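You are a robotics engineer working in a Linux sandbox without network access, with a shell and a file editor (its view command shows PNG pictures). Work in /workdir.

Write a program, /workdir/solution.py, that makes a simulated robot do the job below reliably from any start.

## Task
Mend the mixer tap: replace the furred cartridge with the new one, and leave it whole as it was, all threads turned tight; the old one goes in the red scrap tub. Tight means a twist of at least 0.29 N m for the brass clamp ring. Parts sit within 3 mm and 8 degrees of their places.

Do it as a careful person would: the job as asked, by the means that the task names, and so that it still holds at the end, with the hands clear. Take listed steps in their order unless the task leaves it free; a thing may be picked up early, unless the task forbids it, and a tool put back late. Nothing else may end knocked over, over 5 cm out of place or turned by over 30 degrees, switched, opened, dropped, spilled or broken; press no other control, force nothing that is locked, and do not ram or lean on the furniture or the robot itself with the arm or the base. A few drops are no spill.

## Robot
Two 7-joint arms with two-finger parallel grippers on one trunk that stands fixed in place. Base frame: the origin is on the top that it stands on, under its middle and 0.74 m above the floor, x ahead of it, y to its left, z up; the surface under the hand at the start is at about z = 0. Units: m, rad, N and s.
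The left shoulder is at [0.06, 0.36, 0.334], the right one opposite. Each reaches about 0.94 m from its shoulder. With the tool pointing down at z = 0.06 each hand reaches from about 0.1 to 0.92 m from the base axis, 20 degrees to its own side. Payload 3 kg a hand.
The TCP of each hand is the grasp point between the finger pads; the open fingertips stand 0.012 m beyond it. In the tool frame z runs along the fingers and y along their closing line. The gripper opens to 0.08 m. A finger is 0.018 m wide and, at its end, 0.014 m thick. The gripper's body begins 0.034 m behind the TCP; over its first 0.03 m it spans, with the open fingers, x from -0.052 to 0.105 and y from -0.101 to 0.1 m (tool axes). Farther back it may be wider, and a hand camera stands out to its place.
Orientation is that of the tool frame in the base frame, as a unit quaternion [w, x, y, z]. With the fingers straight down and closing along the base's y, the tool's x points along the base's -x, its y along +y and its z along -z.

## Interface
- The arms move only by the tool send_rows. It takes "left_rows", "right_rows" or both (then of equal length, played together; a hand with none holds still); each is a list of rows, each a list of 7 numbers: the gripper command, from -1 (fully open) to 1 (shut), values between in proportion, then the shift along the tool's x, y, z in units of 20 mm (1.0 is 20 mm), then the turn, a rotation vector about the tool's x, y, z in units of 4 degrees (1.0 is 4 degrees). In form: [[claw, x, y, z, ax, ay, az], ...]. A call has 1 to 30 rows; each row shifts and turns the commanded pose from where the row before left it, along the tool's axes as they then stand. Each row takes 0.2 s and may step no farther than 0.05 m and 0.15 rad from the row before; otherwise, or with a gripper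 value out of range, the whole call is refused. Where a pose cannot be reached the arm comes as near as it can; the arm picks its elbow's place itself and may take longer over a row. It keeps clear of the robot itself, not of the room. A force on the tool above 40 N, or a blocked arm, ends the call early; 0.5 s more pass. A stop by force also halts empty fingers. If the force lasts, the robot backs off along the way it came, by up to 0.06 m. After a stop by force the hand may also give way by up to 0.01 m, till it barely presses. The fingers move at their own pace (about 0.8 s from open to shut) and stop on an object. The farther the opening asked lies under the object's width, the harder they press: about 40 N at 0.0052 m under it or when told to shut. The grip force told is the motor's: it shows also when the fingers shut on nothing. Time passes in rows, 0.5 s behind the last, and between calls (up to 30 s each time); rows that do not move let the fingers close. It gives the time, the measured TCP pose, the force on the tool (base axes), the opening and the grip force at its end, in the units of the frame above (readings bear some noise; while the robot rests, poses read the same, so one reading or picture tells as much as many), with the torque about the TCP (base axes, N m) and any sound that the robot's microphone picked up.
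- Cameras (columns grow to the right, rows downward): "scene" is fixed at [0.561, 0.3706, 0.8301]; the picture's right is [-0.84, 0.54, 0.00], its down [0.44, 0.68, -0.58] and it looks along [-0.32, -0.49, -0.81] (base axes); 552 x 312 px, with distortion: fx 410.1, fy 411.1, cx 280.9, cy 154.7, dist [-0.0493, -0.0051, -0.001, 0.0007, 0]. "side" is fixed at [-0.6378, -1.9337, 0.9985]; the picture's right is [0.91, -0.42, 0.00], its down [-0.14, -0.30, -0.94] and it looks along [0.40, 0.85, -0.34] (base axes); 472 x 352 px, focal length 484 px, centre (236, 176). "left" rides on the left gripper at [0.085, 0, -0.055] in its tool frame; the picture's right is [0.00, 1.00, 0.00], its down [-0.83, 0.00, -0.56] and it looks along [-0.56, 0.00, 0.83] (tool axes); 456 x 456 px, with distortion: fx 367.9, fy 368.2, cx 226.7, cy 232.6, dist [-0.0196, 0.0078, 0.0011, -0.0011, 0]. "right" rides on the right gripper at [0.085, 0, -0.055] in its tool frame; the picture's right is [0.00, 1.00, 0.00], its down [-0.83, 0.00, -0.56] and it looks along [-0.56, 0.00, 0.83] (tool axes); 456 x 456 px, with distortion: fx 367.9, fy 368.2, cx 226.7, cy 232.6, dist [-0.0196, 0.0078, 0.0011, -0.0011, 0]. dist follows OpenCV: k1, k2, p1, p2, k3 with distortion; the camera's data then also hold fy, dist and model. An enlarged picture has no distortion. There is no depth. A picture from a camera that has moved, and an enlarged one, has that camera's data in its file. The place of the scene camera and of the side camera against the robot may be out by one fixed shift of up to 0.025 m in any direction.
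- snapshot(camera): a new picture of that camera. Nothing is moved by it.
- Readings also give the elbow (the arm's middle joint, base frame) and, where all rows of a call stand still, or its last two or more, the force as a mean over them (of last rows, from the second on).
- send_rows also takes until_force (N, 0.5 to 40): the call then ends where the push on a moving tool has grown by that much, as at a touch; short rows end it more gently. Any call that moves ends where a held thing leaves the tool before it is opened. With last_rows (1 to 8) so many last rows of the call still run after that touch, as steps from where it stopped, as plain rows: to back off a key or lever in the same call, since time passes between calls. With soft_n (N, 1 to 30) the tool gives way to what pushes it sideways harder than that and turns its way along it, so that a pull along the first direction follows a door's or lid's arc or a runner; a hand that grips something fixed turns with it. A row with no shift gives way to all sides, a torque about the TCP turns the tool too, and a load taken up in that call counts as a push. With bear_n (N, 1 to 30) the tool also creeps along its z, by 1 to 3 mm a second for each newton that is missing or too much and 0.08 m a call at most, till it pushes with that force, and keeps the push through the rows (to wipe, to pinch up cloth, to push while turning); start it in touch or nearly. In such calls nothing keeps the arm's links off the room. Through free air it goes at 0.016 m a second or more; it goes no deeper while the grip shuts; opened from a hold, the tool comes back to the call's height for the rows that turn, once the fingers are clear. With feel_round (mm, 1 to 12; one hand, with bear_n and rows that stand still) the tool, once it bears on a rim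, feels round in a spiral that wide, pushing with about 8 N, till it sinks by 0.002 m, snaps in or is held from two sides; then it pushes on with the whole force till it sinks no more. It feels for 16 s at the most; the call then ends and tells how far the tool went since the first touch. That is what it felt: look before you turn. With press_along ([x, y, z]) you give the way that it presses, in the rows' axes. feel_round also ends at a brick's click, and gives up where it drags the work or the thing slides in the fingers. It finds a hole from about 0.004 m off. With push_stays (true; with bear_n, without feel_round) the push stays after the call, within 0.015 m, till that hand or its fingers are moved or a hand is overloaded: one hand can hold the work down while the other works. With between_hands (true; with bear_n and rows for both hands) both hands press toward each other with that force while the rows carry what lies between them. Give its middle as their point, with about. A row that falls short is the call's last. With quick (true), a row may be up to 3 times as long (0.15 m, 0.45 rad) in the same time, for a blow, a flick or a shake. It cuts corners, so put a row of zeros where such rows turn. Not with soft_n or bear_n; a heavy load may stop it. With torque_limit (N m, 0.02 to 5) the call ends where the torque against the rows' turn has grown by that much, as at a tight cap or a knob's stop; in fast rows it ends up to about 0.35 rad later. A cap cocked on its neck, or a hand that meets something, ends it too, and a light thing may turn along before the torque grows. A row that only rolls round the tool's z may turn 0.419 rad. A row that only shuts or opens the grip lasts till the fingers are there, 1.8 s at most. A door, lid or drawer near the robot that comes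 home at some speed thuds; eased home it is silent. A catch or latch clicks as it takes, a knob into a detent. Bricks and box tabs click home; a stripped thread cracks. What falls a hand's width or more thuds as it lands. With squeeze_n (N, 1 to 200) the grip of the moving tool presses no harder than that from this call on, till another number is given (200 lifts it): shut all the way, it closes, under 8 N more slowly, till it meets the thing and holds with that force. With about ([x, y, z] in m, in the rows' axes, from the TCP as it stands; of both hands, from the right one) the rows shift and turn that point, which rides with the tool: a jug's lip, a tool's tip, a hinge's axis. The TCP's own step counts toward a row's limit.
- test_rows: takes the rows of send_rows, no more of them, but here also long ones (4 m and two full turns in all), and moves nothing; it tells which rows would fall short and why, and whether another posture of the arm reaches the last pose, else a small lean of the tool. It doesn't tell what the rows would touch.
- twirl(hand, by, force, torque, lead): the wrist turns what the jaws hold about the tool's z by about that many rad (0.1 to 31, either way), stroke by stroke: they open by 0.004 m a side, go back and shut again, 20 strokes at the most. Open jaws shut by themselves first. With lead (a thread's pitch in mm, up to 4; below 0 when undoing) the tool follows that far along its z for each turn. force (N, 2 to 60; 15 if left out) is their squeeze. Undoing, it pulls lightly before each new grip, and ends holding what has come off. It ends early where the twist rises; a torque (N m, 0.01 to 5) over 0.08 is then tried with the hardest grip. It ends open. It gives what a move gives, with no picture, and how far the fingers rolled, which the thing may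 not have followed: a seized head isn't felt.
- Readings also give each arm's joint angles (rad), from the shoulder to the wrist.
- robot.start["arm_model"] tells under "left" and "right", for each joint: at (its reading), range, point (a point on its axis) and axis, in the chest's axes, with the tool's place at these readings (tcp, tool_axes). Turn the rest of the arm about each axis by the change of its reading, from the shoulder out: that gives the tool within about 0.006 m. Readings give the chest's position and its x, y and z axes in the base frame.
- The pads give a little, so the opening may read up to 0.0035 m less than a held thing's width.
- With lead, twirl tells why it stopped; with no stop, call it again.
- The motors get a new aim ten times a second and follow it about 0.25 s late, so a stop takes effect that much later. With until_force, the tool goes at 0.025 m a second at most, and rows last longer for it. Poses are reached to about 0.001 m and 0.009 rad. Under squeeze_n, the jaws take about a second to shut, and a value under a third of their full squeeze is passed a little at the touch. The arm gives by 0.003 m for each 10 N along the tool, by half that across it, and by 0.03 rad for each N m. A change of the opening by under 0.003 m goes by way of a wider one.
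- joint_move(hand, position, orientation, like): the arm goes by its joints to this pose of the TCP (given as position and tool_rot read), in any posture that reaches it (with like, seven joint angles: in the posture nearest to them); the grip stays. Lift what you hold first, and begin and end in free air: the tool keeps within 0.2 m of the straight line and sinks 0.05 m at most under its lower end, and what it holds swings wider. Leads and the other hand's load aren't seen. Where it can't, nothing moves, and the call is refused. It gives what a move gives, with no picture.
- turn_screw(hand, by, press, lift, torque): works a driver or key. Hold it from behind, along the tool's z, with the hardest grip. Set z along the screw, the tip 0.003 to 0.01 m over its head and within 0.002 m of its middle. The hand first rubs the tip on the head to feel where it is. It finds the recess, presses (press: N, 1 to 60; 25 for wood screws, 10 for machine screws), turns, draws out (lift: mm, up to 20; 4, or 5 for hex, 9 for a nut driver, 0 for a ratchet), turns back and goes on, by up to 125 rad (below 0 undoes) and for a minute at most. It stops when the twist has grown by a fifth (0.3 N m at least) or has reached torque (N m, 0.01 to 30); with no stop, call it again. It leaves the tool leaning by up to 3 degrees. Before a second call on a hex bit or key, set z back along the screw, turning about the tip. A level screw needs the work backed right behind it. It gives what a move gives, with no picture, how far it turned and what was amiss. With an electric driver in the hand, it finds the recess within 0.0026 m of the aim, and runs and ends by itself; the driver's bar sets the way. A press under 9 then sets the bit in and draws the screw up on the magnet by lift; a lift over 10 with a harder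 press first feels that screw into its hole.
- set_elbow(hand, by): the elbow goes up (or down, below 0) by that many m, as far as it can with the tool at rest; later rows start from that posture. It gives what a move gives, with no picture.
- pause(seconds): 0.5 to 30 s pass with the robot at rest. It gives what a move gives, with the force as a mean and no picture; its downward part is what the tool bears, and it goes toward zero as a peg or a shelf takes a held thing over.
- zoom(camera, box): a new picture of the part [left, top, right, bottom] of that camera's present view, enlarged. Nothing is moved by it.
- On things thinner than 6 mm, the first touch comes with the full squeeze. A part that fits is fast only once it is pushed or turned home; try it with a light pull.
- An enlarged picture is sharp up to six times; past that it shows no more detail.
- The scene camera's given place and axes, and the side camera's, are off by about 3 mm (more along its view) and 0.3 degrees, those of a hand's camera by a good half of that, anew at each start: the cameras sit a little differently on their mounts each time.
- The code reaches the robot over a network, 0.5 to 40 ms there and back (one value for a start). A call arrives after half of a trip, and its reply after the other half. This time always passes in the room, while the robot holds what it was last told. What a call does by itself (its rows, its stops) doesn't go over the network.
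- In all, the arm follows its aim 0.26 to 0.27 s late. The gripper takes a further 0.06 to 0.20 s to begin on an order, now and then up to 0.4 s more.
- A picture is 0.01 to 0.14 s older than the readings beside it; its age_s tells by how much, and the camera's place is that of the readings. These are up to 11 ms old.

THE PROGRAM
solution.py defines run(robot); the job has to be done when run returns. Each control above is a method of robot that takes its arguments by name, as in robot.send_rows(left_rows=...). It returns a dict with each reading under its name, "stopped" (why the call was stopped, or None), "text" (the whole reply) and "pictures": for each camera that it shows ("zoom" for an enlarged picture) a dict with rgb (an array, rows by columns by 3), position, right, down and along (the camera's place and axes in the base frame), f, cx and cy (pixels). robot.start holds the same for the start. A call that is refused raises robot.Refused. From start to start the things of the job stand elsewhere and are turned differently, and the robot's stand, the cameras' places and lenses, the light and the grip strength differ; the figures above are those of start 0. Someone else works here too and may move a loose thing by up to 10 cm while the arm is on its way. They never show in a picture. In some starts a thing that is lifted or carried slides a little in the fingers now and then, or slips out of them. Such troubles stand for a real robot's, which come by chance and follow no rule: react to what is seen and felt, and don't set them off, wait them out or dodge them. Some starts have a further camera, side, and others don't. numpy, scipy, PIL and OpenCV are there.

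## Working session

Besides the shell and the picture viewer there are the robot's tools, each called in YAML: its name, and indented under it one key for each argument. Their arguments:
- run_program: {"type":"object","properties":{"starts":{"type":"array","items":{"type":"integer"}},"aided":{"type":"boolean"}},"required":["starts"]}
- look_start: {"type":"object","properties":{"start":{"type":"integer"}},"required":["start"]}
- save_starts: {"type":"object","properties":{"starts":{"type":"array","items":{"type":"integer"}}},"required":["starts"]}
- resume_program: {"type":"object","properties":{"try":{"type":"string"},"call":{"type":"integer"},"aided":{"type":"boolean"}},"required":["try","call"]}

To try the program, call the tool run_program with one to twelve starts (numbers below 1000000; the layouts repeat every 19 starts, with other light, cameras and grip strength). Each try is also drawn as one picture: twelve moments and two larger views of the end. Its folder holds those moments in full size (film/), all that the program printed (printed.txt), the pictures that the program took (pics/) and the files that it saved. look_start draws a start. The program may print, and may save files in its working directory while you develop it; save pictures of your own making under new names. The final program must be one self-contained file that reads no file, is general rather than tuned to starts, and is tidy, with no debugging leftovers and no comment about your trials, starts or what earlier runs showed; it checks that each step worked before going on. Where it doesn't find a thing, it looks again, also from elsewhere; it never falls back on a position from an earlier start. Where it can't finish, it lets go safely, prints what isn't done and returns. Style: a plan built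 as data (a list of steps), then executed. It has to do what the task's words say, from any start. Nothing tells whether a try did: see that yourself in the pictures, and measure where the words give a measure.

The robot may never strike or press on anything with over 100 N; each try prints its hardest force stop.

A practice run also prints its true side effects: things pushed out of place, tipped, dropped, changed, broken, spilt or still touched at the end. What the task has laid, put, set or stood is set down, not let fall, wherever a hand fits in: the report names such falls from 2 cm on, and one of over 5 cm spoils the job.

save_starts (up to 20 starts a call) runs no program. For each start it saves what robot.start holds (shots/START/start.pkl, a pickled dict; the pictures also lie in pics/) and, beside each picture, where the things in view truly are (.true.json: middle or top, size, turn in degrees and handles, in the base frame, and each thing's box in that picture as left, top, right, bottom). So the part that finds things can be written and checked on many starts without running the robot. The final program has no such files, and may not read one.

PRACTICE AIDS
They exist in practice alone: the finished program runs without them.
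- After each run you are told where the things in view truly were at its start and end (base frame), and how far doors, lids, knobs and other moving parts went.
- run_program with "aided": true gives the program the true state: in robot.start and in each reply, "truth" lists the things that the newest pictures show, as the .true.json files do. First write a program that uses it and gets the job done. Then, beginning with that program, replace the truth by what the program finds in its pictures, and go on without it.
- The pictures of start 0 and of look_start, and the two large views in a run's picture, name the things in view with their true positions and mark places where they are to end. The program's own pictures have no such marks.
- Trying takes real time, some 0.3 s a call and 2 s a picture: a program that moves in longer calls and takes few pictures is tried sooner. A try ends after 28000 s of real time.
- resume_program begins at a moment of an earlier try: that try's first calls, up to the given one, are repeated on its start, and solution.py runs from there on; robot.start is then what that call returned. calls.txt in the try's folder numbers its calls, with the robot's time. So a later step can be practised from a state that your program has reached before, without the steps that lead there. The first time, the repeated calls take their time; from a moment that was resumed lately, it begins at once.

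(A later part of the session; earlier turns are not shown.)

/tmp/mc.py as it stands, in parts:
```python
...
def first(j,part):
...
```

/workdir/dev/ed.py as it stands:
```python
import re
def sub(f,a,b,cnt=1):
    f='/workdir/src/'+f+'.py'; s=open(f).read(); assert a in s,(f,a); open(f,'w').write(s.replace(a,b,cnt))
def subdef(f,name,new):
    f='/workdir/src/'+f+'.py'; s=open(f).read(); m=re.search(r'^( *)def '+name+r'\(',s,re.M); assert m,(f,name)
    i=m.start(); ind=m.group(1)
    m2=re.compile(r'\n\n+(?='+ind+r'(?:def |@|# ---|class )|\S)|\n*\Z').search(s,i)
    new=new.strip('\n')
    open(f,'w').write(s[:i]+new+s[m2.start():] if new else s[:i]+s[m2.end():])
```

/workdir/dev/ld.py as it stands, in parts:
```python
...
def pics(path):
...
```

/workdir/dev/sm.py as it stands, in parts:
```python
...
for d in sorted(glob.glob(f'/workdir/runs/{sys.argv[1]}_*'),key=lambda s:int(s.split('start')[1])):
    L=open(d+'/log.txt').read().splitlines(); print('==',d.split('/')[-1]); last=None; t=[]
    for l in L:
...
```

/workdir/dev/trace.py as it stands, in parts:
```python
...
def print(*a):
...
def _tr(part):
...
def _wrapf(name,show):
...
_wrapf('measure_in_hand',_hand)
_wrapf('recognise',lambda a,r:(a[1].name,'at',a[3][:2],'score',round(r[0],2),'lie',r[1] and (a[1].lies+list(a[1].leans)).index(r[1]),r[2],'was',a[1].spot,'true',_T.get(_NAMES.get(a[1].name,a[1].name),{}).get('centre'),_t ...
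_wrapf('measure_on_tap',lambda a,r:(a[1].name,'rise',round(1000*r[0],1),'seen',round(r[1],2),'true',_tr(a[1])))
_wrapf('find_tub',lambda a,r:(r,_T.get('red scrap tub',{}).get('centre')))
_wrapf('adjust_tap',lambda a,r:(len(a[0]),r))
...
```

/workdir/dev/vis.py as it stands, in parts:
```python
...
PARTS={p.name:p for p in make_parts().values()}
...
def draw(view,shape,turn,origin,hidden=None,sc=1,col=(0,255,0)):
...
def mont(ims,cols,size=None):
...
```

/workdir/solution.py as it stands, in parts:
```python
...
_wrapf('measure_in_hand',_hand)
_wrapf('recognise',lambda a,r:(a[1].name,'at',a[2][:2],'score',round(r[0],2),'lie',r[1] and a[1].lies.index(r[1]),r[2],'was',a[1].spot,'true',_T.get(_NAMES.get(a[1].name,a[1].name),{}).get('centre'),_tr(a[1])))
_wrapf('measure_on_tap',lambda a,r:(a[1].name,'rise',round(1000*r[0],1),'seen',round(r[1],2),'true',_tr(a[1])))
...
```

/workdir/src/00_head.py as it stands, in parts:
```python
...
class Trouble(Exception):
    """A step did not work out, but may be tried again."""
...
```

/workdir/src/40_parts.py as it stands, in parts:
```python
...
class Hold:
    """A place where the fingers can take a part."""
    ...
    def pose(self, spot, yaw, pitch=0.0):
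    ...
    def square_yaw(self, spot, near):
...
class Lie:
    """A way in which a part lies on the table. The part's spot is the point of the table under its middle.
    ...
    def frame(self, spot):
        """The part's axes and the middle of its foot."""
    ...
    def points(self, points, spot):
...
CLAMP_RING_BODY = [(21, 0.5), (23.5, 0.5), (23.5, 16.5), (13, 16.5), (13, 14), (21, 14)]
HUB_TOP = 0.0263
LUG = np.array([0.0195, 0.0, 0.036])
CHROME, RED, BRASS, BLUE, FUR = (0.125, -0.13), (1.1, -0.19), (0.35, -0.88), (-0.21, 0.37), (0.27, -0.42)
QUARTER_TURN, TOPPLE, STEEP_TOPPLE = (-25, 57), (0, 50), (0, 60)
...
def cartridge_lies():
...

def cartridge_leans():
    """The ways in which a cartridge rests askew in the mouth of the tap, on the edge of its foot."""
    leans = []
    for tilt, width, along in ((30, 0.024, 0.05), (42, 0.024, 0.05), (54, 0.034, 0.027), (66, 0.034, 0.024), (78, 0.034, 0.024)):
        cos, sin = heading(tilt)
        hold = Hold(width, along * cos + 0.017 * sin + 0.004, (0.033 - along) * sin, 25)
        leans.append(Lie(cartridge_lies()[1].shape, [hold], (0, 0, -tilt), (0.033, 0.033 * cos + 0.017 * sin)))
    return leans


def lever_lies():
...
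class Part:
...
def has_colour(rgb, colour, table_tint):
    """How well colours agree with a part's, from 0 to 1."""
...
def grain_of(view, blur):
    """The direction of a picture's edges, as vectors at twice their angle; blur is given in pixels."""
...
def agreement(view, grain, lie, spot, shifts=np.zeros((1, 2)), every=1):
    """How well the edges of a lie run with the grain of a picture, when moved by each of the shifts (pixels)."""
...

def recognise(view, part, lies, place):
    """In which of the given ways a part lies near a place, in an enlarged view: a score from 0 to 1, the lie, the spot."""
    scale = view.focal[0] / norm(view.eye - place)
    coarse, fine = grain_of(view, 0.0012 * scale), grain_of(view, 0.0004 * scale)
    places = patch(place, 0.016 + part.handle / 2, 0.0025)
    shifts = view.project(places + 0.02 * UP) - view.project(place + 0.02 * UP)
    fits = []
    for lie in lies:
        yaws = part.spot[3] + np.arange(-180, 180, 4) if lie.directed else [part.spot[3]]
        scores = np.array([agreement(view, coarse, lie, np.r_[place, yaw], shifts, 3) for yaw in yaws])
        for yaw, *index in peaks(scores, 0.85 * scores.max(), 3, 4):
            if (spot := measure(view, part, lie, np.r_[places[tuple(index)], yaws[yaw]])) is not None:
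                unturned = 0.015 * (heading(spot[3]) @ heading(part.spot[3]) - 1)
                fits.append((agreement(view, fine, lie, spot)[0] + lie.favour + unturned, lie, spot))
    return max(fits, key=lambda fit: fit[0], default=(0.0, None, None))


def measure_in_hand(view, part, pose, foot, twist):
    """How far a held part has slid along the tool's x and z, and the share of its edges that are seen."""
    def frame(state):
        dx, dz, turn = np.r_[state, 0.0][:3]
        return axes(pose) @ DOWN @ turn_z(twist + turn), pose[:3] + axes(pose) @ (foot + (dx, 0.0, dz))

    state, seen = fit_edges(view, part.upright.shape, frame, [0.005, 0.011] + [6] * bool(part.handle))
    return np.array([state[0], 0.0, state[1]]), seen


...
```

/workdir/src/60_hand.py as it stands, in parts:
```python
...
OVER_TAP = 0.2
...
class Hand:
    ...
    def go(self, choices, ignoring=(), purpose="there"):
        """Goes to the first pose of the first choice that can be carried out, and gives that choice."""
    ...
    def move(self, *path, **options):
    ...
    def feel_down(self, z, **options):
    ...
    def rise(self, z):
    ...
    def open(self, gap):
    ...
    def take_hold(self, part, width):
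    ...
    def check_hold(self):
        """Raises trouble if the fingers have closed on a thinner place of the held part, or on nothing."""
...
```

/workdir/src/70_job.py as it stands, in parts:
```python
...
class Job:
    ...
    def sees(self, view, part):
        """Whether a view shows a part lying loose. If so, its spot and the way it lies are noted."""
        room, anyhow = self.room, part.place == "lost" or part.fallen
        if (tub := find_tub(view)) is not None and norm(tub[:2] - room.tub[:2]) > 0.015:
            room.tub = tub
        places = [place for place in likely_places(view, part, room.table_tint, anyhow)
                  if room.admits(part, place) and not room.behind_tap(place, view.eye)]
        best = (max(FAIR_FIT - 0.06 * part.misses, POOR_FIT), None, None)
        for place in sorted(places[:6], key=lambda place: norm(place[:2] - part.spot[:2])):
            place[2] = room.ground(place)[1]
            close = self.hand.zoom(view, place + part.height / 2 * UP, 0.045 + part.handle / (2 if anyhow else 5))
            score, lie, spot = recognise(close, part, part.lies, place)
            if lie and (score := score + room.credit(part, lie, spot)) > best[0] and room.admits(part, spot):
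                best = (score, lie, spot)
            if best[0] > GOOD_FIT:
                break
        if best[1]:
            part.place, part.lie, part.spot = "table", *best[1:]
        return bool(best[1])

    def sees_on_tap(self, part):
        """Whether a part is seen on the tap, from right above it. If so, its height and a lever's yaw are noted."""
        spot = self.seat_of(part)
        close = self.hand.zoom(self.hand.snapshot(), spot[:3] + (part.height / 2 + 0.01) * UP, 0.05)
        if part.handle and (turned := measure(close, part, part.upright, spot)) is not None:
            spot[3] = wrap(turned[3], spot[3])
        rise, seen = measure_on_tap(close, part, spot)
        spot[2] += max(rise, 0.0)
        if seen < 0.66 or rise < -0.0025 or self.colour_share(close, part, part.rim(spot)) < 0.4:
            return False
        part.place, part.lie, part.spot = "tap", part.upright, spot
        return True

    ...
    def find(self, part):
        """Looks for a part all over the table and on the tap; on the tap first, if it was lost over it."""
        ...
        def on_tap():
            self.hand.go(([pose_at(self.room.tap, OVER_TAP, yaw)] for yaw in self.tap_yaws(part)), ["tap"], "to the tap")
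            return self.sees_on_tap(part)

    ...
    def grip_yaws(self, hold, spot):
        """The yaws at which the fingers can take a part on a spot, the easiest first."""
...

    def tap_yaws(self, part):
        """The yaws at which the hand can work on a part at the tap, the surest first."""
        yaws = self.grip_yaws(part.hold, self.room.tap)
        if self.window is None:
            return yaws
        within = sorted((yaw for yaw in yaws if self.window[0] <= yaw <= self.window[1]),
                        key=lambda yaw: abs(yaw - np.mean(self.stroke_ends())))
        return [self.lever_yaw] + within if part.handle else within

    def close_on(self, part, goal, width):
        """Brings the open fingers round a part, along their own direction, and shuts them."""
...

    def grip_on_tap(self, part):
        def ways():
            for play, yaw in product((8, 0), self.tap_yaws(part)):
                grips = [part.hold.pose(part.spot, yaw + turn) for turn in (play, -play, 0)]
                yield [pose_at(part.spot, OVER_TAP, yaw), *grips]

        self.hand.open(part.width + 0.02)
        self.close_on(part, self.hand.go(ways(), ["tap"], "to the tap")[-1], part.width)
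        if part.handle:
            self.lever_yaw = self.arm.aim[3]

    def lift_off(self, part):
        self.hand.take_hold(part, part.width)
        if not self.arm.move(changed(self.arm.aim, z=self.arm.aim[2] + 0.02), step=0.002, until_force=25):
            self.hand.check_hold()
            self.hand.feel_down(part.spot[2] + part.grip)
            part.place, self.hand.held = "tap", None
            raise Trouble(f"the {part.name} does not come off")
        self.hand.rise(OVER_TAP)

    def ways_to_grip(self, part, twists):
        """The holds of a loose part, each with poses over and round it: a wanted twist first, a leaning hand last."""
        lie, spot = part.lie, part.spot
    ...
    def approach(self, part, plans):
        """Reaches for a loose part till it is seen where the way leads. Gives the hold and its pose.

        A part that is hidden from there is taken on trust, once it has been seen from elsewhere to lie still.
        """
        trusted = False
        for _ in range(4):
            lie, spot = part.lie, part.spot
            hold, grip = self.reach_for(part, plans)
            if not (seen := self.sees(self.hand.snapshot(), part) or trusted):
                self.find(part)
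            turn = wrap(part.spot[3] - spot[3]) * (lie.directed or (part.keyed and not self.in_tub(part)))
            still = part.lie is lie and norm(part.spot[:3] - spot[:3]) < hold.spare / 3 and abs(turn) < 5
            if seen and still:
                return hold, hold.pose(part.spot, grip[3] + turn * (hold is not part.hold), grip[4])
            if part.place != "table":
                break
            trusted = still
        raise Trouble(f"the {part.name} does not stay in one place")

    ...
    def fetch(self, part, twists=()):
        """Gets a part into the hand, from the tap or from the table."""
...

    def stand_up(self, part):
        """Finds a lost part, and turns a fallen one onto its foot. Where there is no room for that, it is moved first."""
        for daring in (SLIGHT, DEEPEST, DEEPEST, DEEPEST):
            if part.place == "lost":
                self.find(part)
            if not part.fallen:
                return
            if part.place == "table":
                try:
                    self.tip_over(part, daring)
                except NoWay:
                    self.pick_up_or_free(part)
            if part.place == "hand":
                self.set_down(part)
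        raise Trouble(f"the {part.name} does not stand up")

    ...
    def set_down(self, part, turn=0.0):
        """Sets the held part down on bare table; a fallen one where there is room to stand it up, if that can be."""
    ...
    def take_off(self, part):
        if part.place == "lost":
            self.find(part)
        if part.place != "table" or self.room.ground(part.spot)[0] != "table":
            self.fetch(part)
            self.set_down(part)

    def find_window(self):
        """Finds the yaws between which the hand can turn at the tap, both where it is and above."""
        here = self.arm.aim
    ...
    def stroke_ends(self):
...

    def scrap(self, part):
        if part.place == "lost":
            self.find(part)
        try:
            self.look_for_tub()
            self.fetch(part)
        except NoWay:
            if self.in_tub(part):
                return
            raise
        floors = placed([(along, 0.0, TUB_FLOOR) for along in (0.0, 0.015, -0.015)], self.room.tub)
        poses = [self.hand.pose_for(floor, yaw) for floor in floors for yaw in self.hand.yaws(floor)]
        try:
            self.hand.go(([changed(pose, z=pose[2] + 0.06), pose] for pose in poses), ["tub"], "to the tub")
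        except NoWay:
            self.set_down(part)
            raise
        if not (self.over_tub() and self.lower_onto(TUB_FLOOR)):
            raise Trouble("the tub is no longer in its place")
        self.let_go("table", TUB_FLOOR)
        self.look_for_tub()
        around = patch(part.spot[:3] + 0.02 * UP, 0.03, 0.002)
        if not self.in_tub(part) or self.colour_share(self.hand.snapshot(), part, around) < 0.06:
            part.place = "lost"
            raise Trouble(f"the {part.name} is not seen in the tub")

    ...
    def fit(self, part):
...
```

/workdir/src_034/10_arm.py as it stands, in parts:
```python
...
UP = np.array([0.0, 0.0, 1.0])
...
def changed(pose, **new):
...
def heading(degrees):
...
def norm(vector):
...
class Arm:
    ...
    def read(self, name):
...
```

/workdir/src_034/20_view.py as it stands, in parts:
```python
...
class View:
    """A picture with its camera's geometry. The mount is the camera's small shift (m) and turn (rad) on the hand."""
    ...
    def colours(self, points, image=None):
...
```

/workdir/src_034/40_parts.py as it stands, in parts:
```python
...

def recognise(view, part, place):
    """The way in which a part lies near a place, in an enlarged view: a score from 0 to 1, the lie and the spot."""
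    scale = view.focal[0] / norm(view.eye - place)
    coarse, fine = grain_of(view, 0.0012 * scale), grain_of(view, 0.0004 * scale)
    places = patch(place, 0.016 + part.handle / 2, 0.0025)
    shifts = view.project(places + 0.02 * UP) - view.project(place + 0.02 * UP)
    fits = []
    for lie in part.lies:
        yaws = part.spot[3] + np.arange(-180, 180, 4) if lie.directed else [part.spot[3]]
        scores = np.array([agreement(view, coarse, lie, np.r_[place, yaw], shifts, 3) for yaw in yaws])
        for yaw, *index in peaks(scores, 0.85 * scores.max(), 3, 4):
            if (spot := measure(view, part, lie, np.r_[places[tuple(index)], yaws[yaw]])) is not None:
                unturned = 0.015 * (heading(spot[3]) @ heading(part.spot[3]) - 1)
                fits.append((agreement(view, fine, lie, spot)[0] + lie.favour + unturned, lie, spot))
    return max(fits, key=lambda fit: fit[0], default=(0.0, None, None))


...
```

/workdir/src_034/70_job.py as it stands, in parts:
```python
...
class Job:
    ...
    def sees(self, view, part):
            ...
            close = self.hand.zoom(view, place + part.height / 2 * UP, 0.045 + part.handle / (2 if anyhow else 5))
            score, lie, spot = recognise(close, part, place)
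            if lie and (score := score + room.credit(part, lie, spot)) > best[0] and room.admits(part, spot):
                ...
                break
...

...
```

View /tmp/m.png

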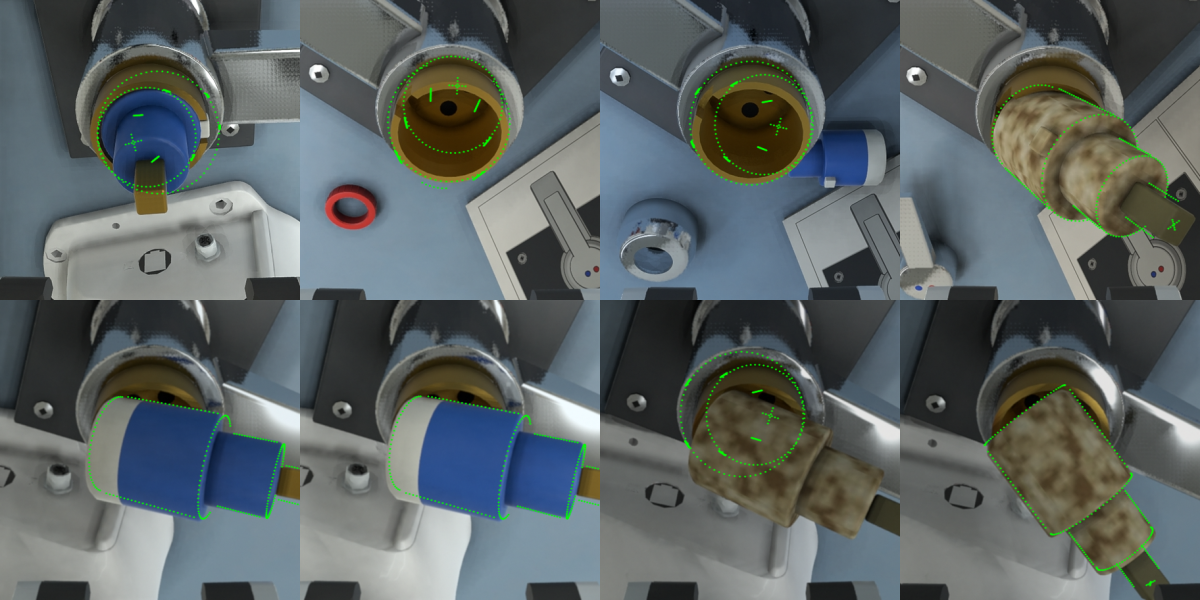

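```bash
cd /workdir && python3 - <<'EOF'
exec(open('dev/ed.py').read())
subdef('40_parts','cartridge_leans','''
def cartridge_leans():
    """The ways in which a cartridge rests askew in the mouth of the tap. Their spot is in the middle of the mouth."""
    shape, leans = cartridge_lies()[1].shape, []
    for tilt in range(30, 80, 12):
        (cos, sin), (width, along) = heading(tilt), (0.024, 0.05) if tilt < 50 else (0.034, 0.025)
        hold = Hold(width, along * cos + 0.017 * sin + 0.004, (0.014 - along) * sin, 25)
        leans.append(Lie(shape, [hold], (0, 0, -tilt), (0.014, 0.014 * cos + 0.017 * sin), [QUARTER_TURN]))
    return leans
''')
sub('40_parts','''def recognise(view, part, lies, place):
    """In which of the given ways a part lies near a place, in an enlarged view: a score from 0 to 1, the lie, the spot."""''','''def recognise(view, part, place):
    """The way in which a part lies near a place, in an enlarged view: a score from 0 to 1, the lie and the spot."""''')
sub('40_parts','    for lie in lies:\n        yaws','    for lie in part.lies:\n        yaws')
sub('70_job','recognise(close, part, part.lies, place)','recognise(close, part, place)')
s=open('dev/trace.py').read()
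s=s.replace("'at',a[3][:2]","'at',a[2][:2]")
s=s.replace("_wrapf('find_tub'","_wrapf('recognise_lean',lambda a,r:(a[1].name,r and (r[0].angles,r[1]),_tr(a[1])))\n_wrapf('find_tub'")
open('dev/trace.py','w').write(s)
sub('40_parts','HUB_TOP = 0.0263\n','HUB_TOP = 0.0263\nMOUTH = 0.103\n')
sub('40_parts','''def measure_in_hand(''','''def recognise_lean(view, part, seat, table_tint):
    """The lie and the spot of a part that rests askew in the tap; None if it fits better upright, or is not there."""
    grain = grain_of(view, 0.0012 * view.focal[0] / norm(view.eye - seat[:3]))
    spine = np.linspace(0.014, 0.054, 20)[:, None] * UP
    fits = [(agreement(view, grain, part.upright, seat)[0], None)]
    for lie, yaw in product(part.leans, range(0, 360, 5)):
        spot = changed(seat, z=MOUTH, yaw=yaw)
        if has_colour(view.colours(lie.points(spine, spot)), part.colour, table_tint).mean() > 0.85:
            fits.append((agreement(view, grain, lie, spot)[0], (lie, spot)))
    return max(fits, key=lambda fit: fit[0])[1]


def measure_in_hand(''')
EOF
cat > /tmp/v.py <<'EOF'
exec(open('dev/off.py').read())
import glob,time
ims=[]
for d in sorted(glob.glob('runs/03[3-7]_*')):
    P=[r for r in pics(d[5:]) if r['kind']=='zoom' and r['tag'].startswith('sees_on_tap') and 'cartridge' in r['tag']]
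    for r in P[:3]:
        p=PARTS[r['tag'][12:]]; p.spot=r['tap'].copy(); v=View(r['pic'],r['mount']); t0=time.time()
        res=recognise_lean(v,p,r['tap']+(0,0,0.081,0),r['tint']); t=r['tr'].get(p.name)
        print(d,p.name,res and (res[0].angles[2],res[1][3]),'true',t and (t['centre'],t['tilt']),round(time.time()-t0,1))
        if res: ims.append(draw(v,res[0].shape,*res[0].frame(res[1])))
mont(ims[:12],4,300)
EOF
python3 /tmp/v.py
```

```text
runs/033_start31 new cartridge None true ([0.339, 0.001, 0.117], 0) 0.4
runs/033_start37 new cartridge None true ([0.339, 0.0, 0.117], 0) 0.3
runs/033_start4 new cartridge None true ([0.011, -0.2, 0.117], 0) 0.3
runs/034_start23 new cartridge None true ([0.012, -0.2, 0.117], 0) 0.3
runs/034_start35 new cartridge None true ([0.339, -0.001, 0.117], 0) 0.4
runs/034_start36 new cartridge None true ([0.289, 0.15, 0.117], 0) 0.3
runs/034_start4 new cartridge None true ([0.012, -0.2, 0.117], 0) 0.3
runs/034_start40 new cartridge None true ([0.011, -0.15, 0.117], 0) 0.3
runs/034_start41 new cartridge None true ([0.338, 0.0, 0.117], 0) 0.4
runs/035_start30 new cartridge None true ([0.012, -0.15, 0.117], 0) 0.4
runs/035_start33 furred cartridge None true None 0.2
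runs/035_start33 furred cartridge None true None 0.2
runs/035_start4 new cartridge None true ([0.012, -0.2, 0.117], 0) 0.3
runs/035_start42 new cartridge None true ([0.011, -0.2, 0.117], 0) 0.4
runs/036_start33 new cartridge None true ([0.339, 0.0, 0.117], 0) 0.2
runs/036_start36 new cartridge None true ([0.289, 0.15, 0.117], 0) 0.3
runs/036_start39 new cartridge None true ([0.061, -0.201, 0.117], 0) 0.3
runs/037_start12 new cartridge None true ([0.422, -0.033, 0.019], 90) 0.2
runs/037_start12 new cartridge None true ([0.339, 0.0, 0.117], 0) 0.4
runs/037_start16 furred cartridge (-30, np.float64(240.0)) true ([0.346, 0.011, 0.142], 31) 0.9
runs/037_start20 new cartridge (-66, np.float64(195.0)) true ([0.079, -0.195, 0.134], 73) 0.5
runs/037_start20 new cartridge (-66, np.float64(195.0)) true ([0.079, -0.195, 0.134], 73) 0.5
runs/037_start20 new cartridge (-66, np.float64(195.0)) true ([0.079, -0.195, 0.134], 73) 0.5
runs/037_start23 furred cartridge (-66, np.float64(190.0)) true ([0.03, -0.196, 0.135], 64) 0.9
runs/037_start23 furred cartridge (-66, np.float64(155.0)) true ([0.029, -0.209, 0.136], 62) 0.6
runs/037_start27 new cartridge None true ([0.011, -0.151, 0.117], 0) 0.4
runs/037_start41 new cartridge None true ([0.338, 0.0, 0.117], 0) 0.4
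```

View /tmp/m.png

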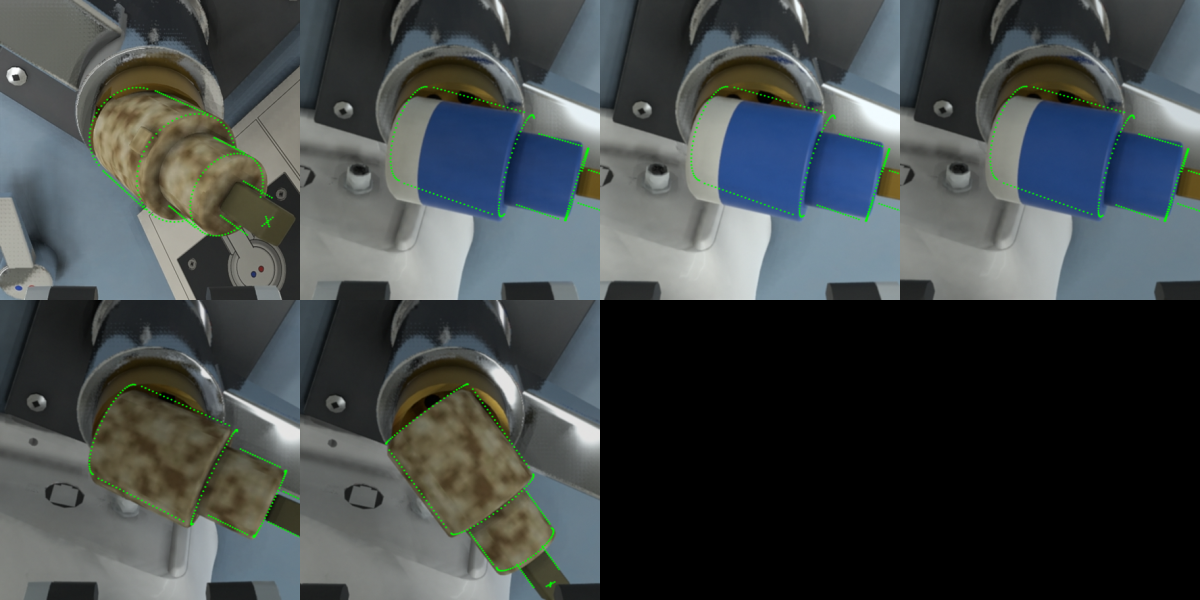

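```bash
cd /workdir && python3 - <<'EOF'
exec(open('dev/ed.py').read())
sub('40_parts','(0.014 - along) * sin, 25)','(0.014 - along) * sin, 60, 0.04)')
sub('70_job','''        if part.handle and (turned :=''','''        if lean := recognise_lean(close, part, spot, self.room.table_tint):
            part.place, part.lie, part.spot = "tap", *lean
            return True
        if part.handle and (turned :=''')
sub('70_job','''If so, its height and a lever's yaw are noted."""''','''If so, its spot and the way it lies are noted."""''')
subdef('70_job','tap_yaws','''
    def tap_yaws(self, part):
        """The yaws at which the hand can work on an upright part at the tap, the surest first."""
        yaws = self.grip_yaws(part.hold, self.room.tap)
        if self.window is None:
            return yaws
        within = sorted((yaw for yaw in yaws if self.window[0] <= yaw <= self.window[1]),
                        key=lambda yaw: abs(yaw - np.mean(self.stroke_ends())))
        return [self.lever_yaw] + within if part.handle else within
''')
subdef('70_job','grip_on_tap','''
    def grip_on_tap(self, part):
        hold, yaws = part.lie.holds[0], self.tap_yaws(part)
        if part.fallen:
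            yaws = sorted(self.grip_yaws(hold, part.spot), key=lambda yaw: abs(yaw - hold.square_yaw(part.spot, yaw)))
        ways = [[changed(hold.pose(part.spot, yaw), z=OVER_TAP), *(hold.pose(part.spot, yaw + turn) for turn in (play, -play, 0))]
                for play, yaw in product((8, 0), yaws)]
        self.hand.open(hold.width + hold.spare - 0.004)
        self.close_on(part, self.hand.go(ways, ["tap"], "to the tap")[-1], hold.width)
        if part.handle:
            self.lever_yaw = self.arm.aim[3]
''')
subdef('70_job','lift_off','''
    def lift_off(self, part):
        start = self.arm.aim[2]
        self.hand.take_hold(part, part.lie.holds[0].width)
        if not self.arm.move(changed(self.arm.aim, z=start + 0.02), step=0.002, until_force=25):
            self.hand.check_hold()
            self.hand.feel_down(start)
            part.place, self.hand.held = "tap", None
            raise Trouble(f"the {part.name} does not come off")
        self.hand.rise(OVER_TAP)
''')
sub('70_job','''    def stand_up(self, part):''','''    def recover(self, part):
        """Finds a lost part. One that rests askew on the tap is laid on the table."""
        if part.place == "lost":
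            self.find(part)
        if part.lie in part.leans:
            self.fetch(part)
            if part.place == "hand":
                self.set_down(part)
            self.find(part)

    def stand_up(self, part):''')
s=open('src/70_job.py').read()
s=s.replace('''            if part.place == "lost":
                self.find(part)
            if not part.fallen:''','''            self.recover(part)
            if not part.fallen:''')
s=s.replace('''    def scrap(self, part):
        if part.place == "lost":
            self.find(part)
''','''    def scrap(self, part):
        self.recover(part)
''')
s=s.replace('''            self.fetch(part)
            if part.place == "hand":
                self.set_down(part)
            self.find(part)
''','''            if part.place != "table":
                self.take_off(part)
            self.find(part)
''')
open('src/70_job.py','w').write(s)
EOF
./mk.sh trace inj2; grep -n "def recover" -A9 src/70_job.py
```

```text
2137 solution.py
325:    def recover(self, part):
326-        """Finds a lost part. One that rests askew on the tap is laid on the table."""
327-        if part.place == "lost":
328-            self.find(part)
329-        if part.lie in part.leans:
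330-            if part.place != "table":
331-                self.take_off(part)
332-            self.find(part)
333-
334-    def stand_up(self, part):
```

run_program:
  starts: [23,20,16,9,26,2]
  aided: true

```text
start 23: the program ran to its end; ended at 681 s after 794 calls; force stops 0; side effects: none; picture: runs/038_start23/film.png
truly, at the start (base frame, m): new cartridge middle [0.123, -0.122, 0.036], turned 133.0 degrees; chrome dome middle [0.01, -0.2, 0.12], turned 90.0 degrees; mixer lever middle [0.043, -0.2, 0.155], turned 90.0 degrees; red scrap tub top [0.295, -0.04, 0.004], turned -84.0 degrees; red scrap tub middle [0.295, -0.04, 0.02], turned 96.0 degrees
truly, at the end (base frame, m): new cartridge middle [0.047, -0.239, 0.048], turned -12.0 degrees; red stop ring middle [0.18, 0.04, 0.005], turned 125.0 degrees; brass clamp ring middle [0.301, 0.099, 0.008], turned 67.0 degrees; chrome dome middle [0.24, -0.18, 0.017], turned 103.0 degrees; mixer lever middle [0.346, -0.241, 0.017], turned 52.0 degrees; furred cartridge middle [0.297, -0.041, 0.04], turned 98.0 degrees; red scrap tub top [0.295, -0.04, 0.004], turned -84.0 degrees
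  SLIP MADE furred cartridge going up
  the furred cartridge has left the fingers
  the new cartridge has to be taken anew
  SLIP MADE new cartridge over the tap
  the new cartridge has left the fingers
  the new cartridge is nowhere to be seen
  the new cartridge is nowhere to be seen
  the new cartridge is nowhere to be seen
  the new cartridge is nowhere to be seen
  the new cartridge is nowhere to be seen
  the new cartridge is nowhere to be seen
Not done: fit the new cartridge; set the brass clamp ring on its thread; tighten the brass clamp ring; fit the red stop ring; fit the chrome dome; fit the lever; take the hand away

start 20: the program ran to its end; ended at 982 s after 849 calls; force stops 0; side effects: none; picture: runs/038_start20/film.png
truly, at the start (base frame, m): new cartridge middle [0.236, 0.018, 0.036], turned -62.0 degrees; chrome dome middle [0.06, -0.2, 0.12], turned 90.0 degrees; mixer lever middle [0.093, -0.2, 0.155], turned 90.0 degrees; red scrap tub top [0.345, -0.04, 0.004], turned -84.0 degrees; red scrap tub middle [0.345, -0.04, 0.02], turned 96.0 degrees
truly, at the end (base frame, m): new cartridge middle [0.061, -0.199, 0.117], turned 89.0 degrees; chrome dome middle [0.06, -0.2, 0.12], turned 91.0 degrees; mixer lever middle [0.093, -0.201, 0.155], turned 88.0 degrees; furred cartridge middle [0.345, -0.042, 0.04], turned 106.0 degrees; red scrap tub top [0.345, -0.04, 0.004], turned -84.0 degrees; leaflet middle [-0.225, -0.171, 0.133], turned 84.0 degrees; red scrap tub middle [0.345, -0.04, 0.02], turned 96.0 degrees
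  the lever has left the fingers
  SLIP MADE new cartridge over the tap
  the new cartridge has left the fingers
  tightened to 0.42 N m
  the lever has to be taken anew
  the lever has left the fingers
  SLIP MADE lever over the tap
  the lever has left the fingers
The tap is mended.

start 16: the program ran to its end; ended at 715 s after 607 calls; force stops 0; side effects: none; picture: runs/038_start16/film.png
truly, at the start (base frame, m): new cartridge middle [0.214, -0.228, 0.036], turned 3.0 degrees; chrome dome middle [0.34, 0.0, 0.12], turned -90.0 degrees; mixer lever middle [0.306, 0.0, 0.155], turned -90.0 degrees; red scrap tub top [0.055, -0.16, 0.004], turned 96.0 degrees; leaflet middle [0.52, 0.096, 0.133], turned -92.0 degrees
truly, at the end (base frame, m): new cartridge middle [0.339, 0.0, 0.117], turned -90.0 degrees; chrome dome middle [0.34, 0.0, 0.12], turned -89.0 degrees; mixer lever middle [0.307, 0.0, 0.155], turned -90.0 degrees; furred cartridge middle [0.055, -0.161, 0.04], turned -129.0 degrees; red scrap tub top [0.055, -0.16, 0.004], turned 96.0 degrees; leaflet middle [0.52, 0.097, 0.133], turned -92.0 degrees; red scrap tub middle [0.055, -0.16, 0.02], turned -84.0 degrees
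  SLIP MADE red stop ring going up
  the red stop ring has left the fingers
  the red stop ring has left the fingers
  SLIP MADE furred cartridge going up
  the furred cartridge has left the fingers
  tightened to 0.44 N m
  the lever has left the fingers
The tap is mended.

start 9: the program ran to its end; ended at 911 s after 756 calls; force stops 2, the hardest at 40 N; side effects: none; picture: runs/038_start9/film.png
truly, at the start (base frame, m): new cartridge middle [0.37, -0.243, 0.036], turned 151.0 degrees; chrome dome middle [0.34, 0.0, 0.12], turned -90.0 degrees; mixer lever middle [0.306, 0.0, 0.155], turned -90.0 degrees; red scrap tub top [0.055, -0.16, 0.004], turned 96.0 degrees; leaflet middle [0.602, 0.012, 0.133], turned -83.0 degrees
truly, at the end (base frame, m): new cartridge middle [0.339, 0.0, 0.117], turned -90.0 degrees; chrome dome middle [0.34, 0.0, 0.12], turned -84.0 degrees; mixer lever middle [0.307, 0.0, 0.155], turned -89.0 degrees; red scrap tub top [0.055, -0.16, 0.004], turned 96.0 degrees; leaflet middle [0.602, 0.012, 0.133], turned -83.0 degrees; red scrap tub middle [0.055, -0.16, 0.02], turned -84.0 degrees
  SLIP MADE brass clamp ring going up
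  the brass clamp ring has left the fingers
  tightened to 0.46 N m
  SLIP MADE chrome dome over the tap
  the chrome dome has left the fingers
  the chrome dome is nowhere to be seen
  SLIP MADE lever over the tap
  the lever has left the fingers
The tap is mended.

start 26: the program ran to its end; ended at 934 s after 870 calls; force stops 0; side effects: scrap tub was pushed out of place; picture: runs/038_start26/film.png
truly, at the start (base frame, m): new cartridge middle [0.209, -0.041, 0.036], turned 81.0 degrees; chrome dome middle [0.34, 0.0, 0.12], turned -90.0 degrees; mixer lever middle [0.306, 0.0, 0.155], turned -90.0 degrees; red scrap tub top [0.055, -0.16, 0.004], turned 96.0 degrees; leaflet middle [0.54, -0.044, 0.133], turned -107.0 degrees
truly, at the end (base frame, m): new cartridge middle [0.576, 0.324, 0.016], turned -144.0 degrees; red stop ring middle [0.459, 0.221, 0.005], turned -66.0 degrees; brass clamp ring middle [0.48, 0.299, 0.008], turned 46.0 degrees; chrome dome middle [0.299, -0.179, 0.017], turned -111.0 degrees; mixer lever middle [0.395, 0.162, 0.017], turned -131.0 degrees; furred cartridge middle [-0.008, -0.169, 0.04], turned -101.0 degrees; red scrap tub top [-0.004, -0.17, 0.004], turned 112.0 degrees; little shampoo bottle middle [0.435, 0.58, 0.036], turned -100.0 degrees; leaflet middle [0.542, -0.047, 0.133], turned -108.0 degrees
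  SLIP MADE brass clamp ring going up
  the brass clamp ring has left the fingers
  the new cartridge has to be taken anew
  the new cartridge has left the fingers
  SLIP MADE new cartridge over the tap
  the new cartridge has left the fingers
  the hand met something on its way down
  the new cartridge has left the fingers
  the new cartridge does not stand up
  the new cartridge has left the fingers
  the new cartridge does not stand up
Not done: fit the new cartridge; set the brass clamp ring on its thread; tighten the brass clamp ring; fit the red stop ring; fit the chrome dome; fit the lever; take the hand away

start 2: the program ran to its end; ended at 782 s after 4301 calls; force stops 0; side effects: none; picture: runs/038_start2/film.png
truly, at the start (base frame, m): new cartridge middle [0.136, -0.012, 0.036], turned -124.0 degrees; chrome dome middle [0.01, -0.15, 0.12], turned 90.0 degrees; mixer lever middle [0.043, -0.15, 0.155], turned 90.0 degrees; red scrap tub top [0.295, 0.01, 0.004], turned -84.0 degrees
truly, at the end (base frame, m): new cartridge middle [0.136, -0.012, 0.036], turned -124.0 degrees; red stop ring middle [0.301, -0.24, 0.005], turned 107.0 degrees; brass clamp ring middle [0.28, -0.32, 0.008], turned 158.0 degrees; chrome dome middle [0.199, -0.221, 0.017], turned 99.0 degrees; mixer lever middle [0.253, -0.138, 0.017], turned -127.0 degrees; furred cartridge middle [-0.069, -0.201, 0.017], turned 169.0 degrees; red scrap tub top [0.295, 0.01, 0.004], turned -84.0 degrees; red scrap tub middle [0.295, 0.01, 0.02], turned 96.0 degrees
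  SLIP MADE furred cartridge going up
  the furred cartridge has left the fingers
  the fingers did not find the furred cartridge
  no way to the furred cartridge
  no way to the furred cartridge
  no way to the furred cartridge
  no way to the furred cartridge
  no way to the furred cartridge
  no way to the furred cartridge
Not done: put the furred cartridge in the scrap tub; look at the new cartridge; fit the new cartridge; set the brass clamp ring on its thread; tighten the brass clamp ring; fit the red stop ring; fit the chrome dome; fit the lever; take the hand away
```

```bash
cd /workdir; python3 dev/sm.py 038 -v | cut -c1-190
```

```text
== 038_start2
   [276 280s] ## SLIP MADE furred cartridge going up
   [277 281s] ## the furred cartridge has left the fingers
   [292 298s] ## the fingers did not find the furred cartridge
   [293 300s] MOVED furred cartridge [-0.011, -0.143, 0.136] -> [-0.082, -0.199, 0.017] 169.0 tilt 90
   [295 302s] MOVED furred cartridge [-0.079, -0.199, 0.017] -> [-0.069, -0.201, 0.017] 169.0 tilt 90
   [969 369s] ## no way to the furred cartridge
   [4301 782s] ## Not done: put the furred cartridge in the scrap tub; look at the new cartridge; fit the new cartridge; set the brass clamp ring on its 
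   times 0 2 33 66 99 129 255 4301 782s | tests failed 3924
== 038_start9
   [163 226s] ## SLIP MADE brass clamp ring going up
   [164 227s] ## the brass clamp ring has left the fingers
   [186 244s] send 14 [0.34 0.0001 0.1265] [-105.3 0.5 -0.2] STOP stopped in row 4 (left hand): the force on the tool passed its limit at 40 N (the readings are 
   [193 252s] send 14 [0.34 0.0004 0.1256] [-86.9 -0.2 -0. ] STOP stopped in row 6 (left hand): the force on the tool passed its limit at 40 N (the readings are 
   [465 570s] ## tightened to 0.46 N m
   [522 637s] ## SLIP MADE chrome dome over the tap
   [524 639s] ## the chrome dome has left the fingers
   [589 720s] ## the chrome dome is nowhere to be seen
   [666 821s] ## SLIP MADE lever over the tap
   [668 822s] ## the lever has left the fingers
   times 0 3 33 67 97 126 286 330 336 380 420 576 615 793 906 756 911s | tests failed 13
== 038_start16
   [82 109s] ## SLIP MADE red stop ring going up
   [83 111s] ## the red stop ring has left the fingers
   [214 278s] ## SLIP MADE furred cartridge going up
   [215 280s] ## the furred cartridge has left the fingers
   [485 546s] ## tightened to 0.44 N m
   [563 647s] ## the lever has left the fingers
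   times 0 3 32 66 94 142 254 323 327 381 421 552 586 625 710 607 716s | tests failed 70
== 038_start20
   [96 63s] ## the lever has left the fingers
   [331 374s] ## SLIP MADE new cartridge over the tap
   [333 376s] ## the new cartridge has left the fingers
   [380 411s] MOVED new cartridge [0.341, 0.199, 0.026] -> [0.343, 0.201, 0.018] 0.0 tilt 90
   [401 442s] MOVED new cartridge [0.342, 0.201, 0.018] -> [0.342, 0.185, 0.064] 86.0 tilt 8
   [402 446s] MOVED new cartridge [0.342, 0.185, 0.064] -> [0.343, 0.186, 0.043] 86.0 tilt 8
   [403 447s] MOVED new cartridge [0.343, 0.186, 0.043] -> [0.343, 0.181, 0.036] 93.0 tilt 0
   [667 748s] ## tightened to 0.42 N m
   [769 873s] ## the lever has to be taken anew
   [787 902s] ## the lever has left the fingers
   [813 947s] ## SLIP MADE lever over the tap
   [815 949s] ## the lever has left the fingers
   times 0 3 35 72 110 137 301 342 345 502 542 754 785 826 978 849 982s | tests failed 98
== 038_start23
   [229 269s] ## SLIP MADE furred cartridge going up
   [230 270s] ## the furred cartridge has left the fingers
   [313 365s] ## the new cartridge has to be taken anew
   [335 392s] ## SLIP MADE new cartridge over the tap
   [337 393s] ## the new cartridge has left the fingers
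   [411 431s] ## the new cartridge is nowhere to be seen
   [794 682s] ## Not done: fit the new cartridge; set the brass clamp ring on its thread; tighten the brass clamp ring; fit the red stop ring; fit the ch
   times 0 3 28 64 97 126 247 313 316 794 682s | tests failed 318
== 038_start26
   [156 222s] ## SLIP MADE brass clamp ring going up
   [157 223s] ## the brass clamp ring has left the fingers
   [276 355s] ## the new cartridge has to be taken anew
   [303 396s] ## the new cartridge has left the fingers
   [328 436s] ## SLIP MADE new cartridge over the tap
   [330 438s] ## the new cartridge has left the fingers
   [572 503s] MOVED new cartridge [0.597, 0.296, 0.018] -> [0.604, 0.292, 0.017] -25.0 tilt 90
   [574 505s] MOVED new cartridge [0.604, 0.292, 0.017] -> [0.61, 0.289, 0.018] 154.0 tilt 90
   [586 518s] ## the hand met something on its way down
   [608 556s] ## the new cartridge has left the fingers
   [634 585s] MOVED new cartridge [0.118, -0.111, 0.016] -> [0.105, -0.114, 0.017] 58.0 tilt 95
   [634 585s] MOVED furred cartridge [0.054, -0.161, 0.04] -> [-0.008, -0.169, 0.04] -101.0 tilt 0
   [634 585s] MOVED red scrap tub [0.054, -0.16, 0.02] -> [-0.004, -0.17, 0.02] -68.0 tilt 0
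   [689 659s] MOVED new cartridge [0.223, -0.136, 0.018] -> [0.23, -0.137, 0.017] -51.0 tilt 90
   [720 712s] ## the new cartridge does not stand up
   [760 769s] MOVED new cartridge [0.22, -0.134, 0.017] -> [0.226, -0.134, 0.017] -49.0 tilt 90
   [763 773s] ## the new cartridge has left the fingers
   [865 926s] ## the new cartridge does not stand up
   [870 934s] ## Not done: fit the new cartridge; set the brass clamp ring on its thread; tighten the brass clamp ring; fit the red stop ring; fit the ch
   times 0 4 32 64 92 120 266 310 312 870 934s | tests failed 204
```

```bash
cd /workdir && for f in runs/03[78]*/log.txt; do awk -v f=$f '/SLIP MADE/{m=1} /left the tool/{l=$0} /has left the fingers|has slid/{if(!m){sub(/F \[.*/,"",l); print f, $0, "|", l}; m=0; l=""}' $f; done | sed -E 's/ +/ /g; s/runs\///; s/\/log.txt//' | cut -c1-200; grep -E "find_tub" runs/038_start26/log.txt | grep -v "None \[" | cut -c1-110 | awk '{k=$(NF-2)$(NF-1); if(k!=p)print; p=k}'
```

```text
037_start41 [493 603s] ## the lever has left the fingers | [492 602s] send 10 [0.3864 0.0833 0.2004] [-23.5 -0.1 0. ] 
037_start41 [525 652s] ## the lever has left the fingers | [524 650s] send 3 [0.4268 0.0488 0.0402] [-10.6 -0. -0.1] 
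038_start16 [103 132s] ## the red stop ring has left the fingers | [101 131s] send 2 [0.321 0.1399 0.0737] [-50.6 0.2 -0.2] 
038_start16 [563 647s] ## the lever has left the fingers | [563 647s] send 4 [ 0.38 -0.2005 0.0652] [-50.4 -0.3 -0.1] 
038_start20 [96 63s] ## the lever has left the fingers | [94 61s] send 2 [ 0.32 -0.1993 0.0741] [-54.8 0. -0.2] 
038_start20 [787 902s] ## the lever has left the fingers | [786 901s] send 3 [ 0.1784 -0.0803 0.0641] [-102.5 -0. -0.2] 
038_start26 [303 396s] ## the new cartridge has left the fingers | [302 395s] send 30 [ 0.2545 -0.0866 0.1998] [141.6 -0.1 -0.3] 
038_start26 [608 556s] ## the new cartridge has left the fingers | [607 555s] send 28 [ 0.2136 -0.1493 0.1476] [-122.7 0.7 0.2] 
038_start26 [763 773s] ## the new cartridge has left the fingers | [762 772s] send 3 [ 0.212 -0.1471 0.0686] [-138.2 -0. 0.1] 
[5 8s] find_tub None None
[9 15s] find_tub [ 0.0543 -0.163   0.     95.6957] None
[208 273s] find_tub [ 0.056  -0.162   0.     95.8258] [0.055, -0.16, 0.02]
[615 564s] find_tub [ 0.0666 -0.1609  0.     98.7649] [0.054, -0.16, 0.02]
```

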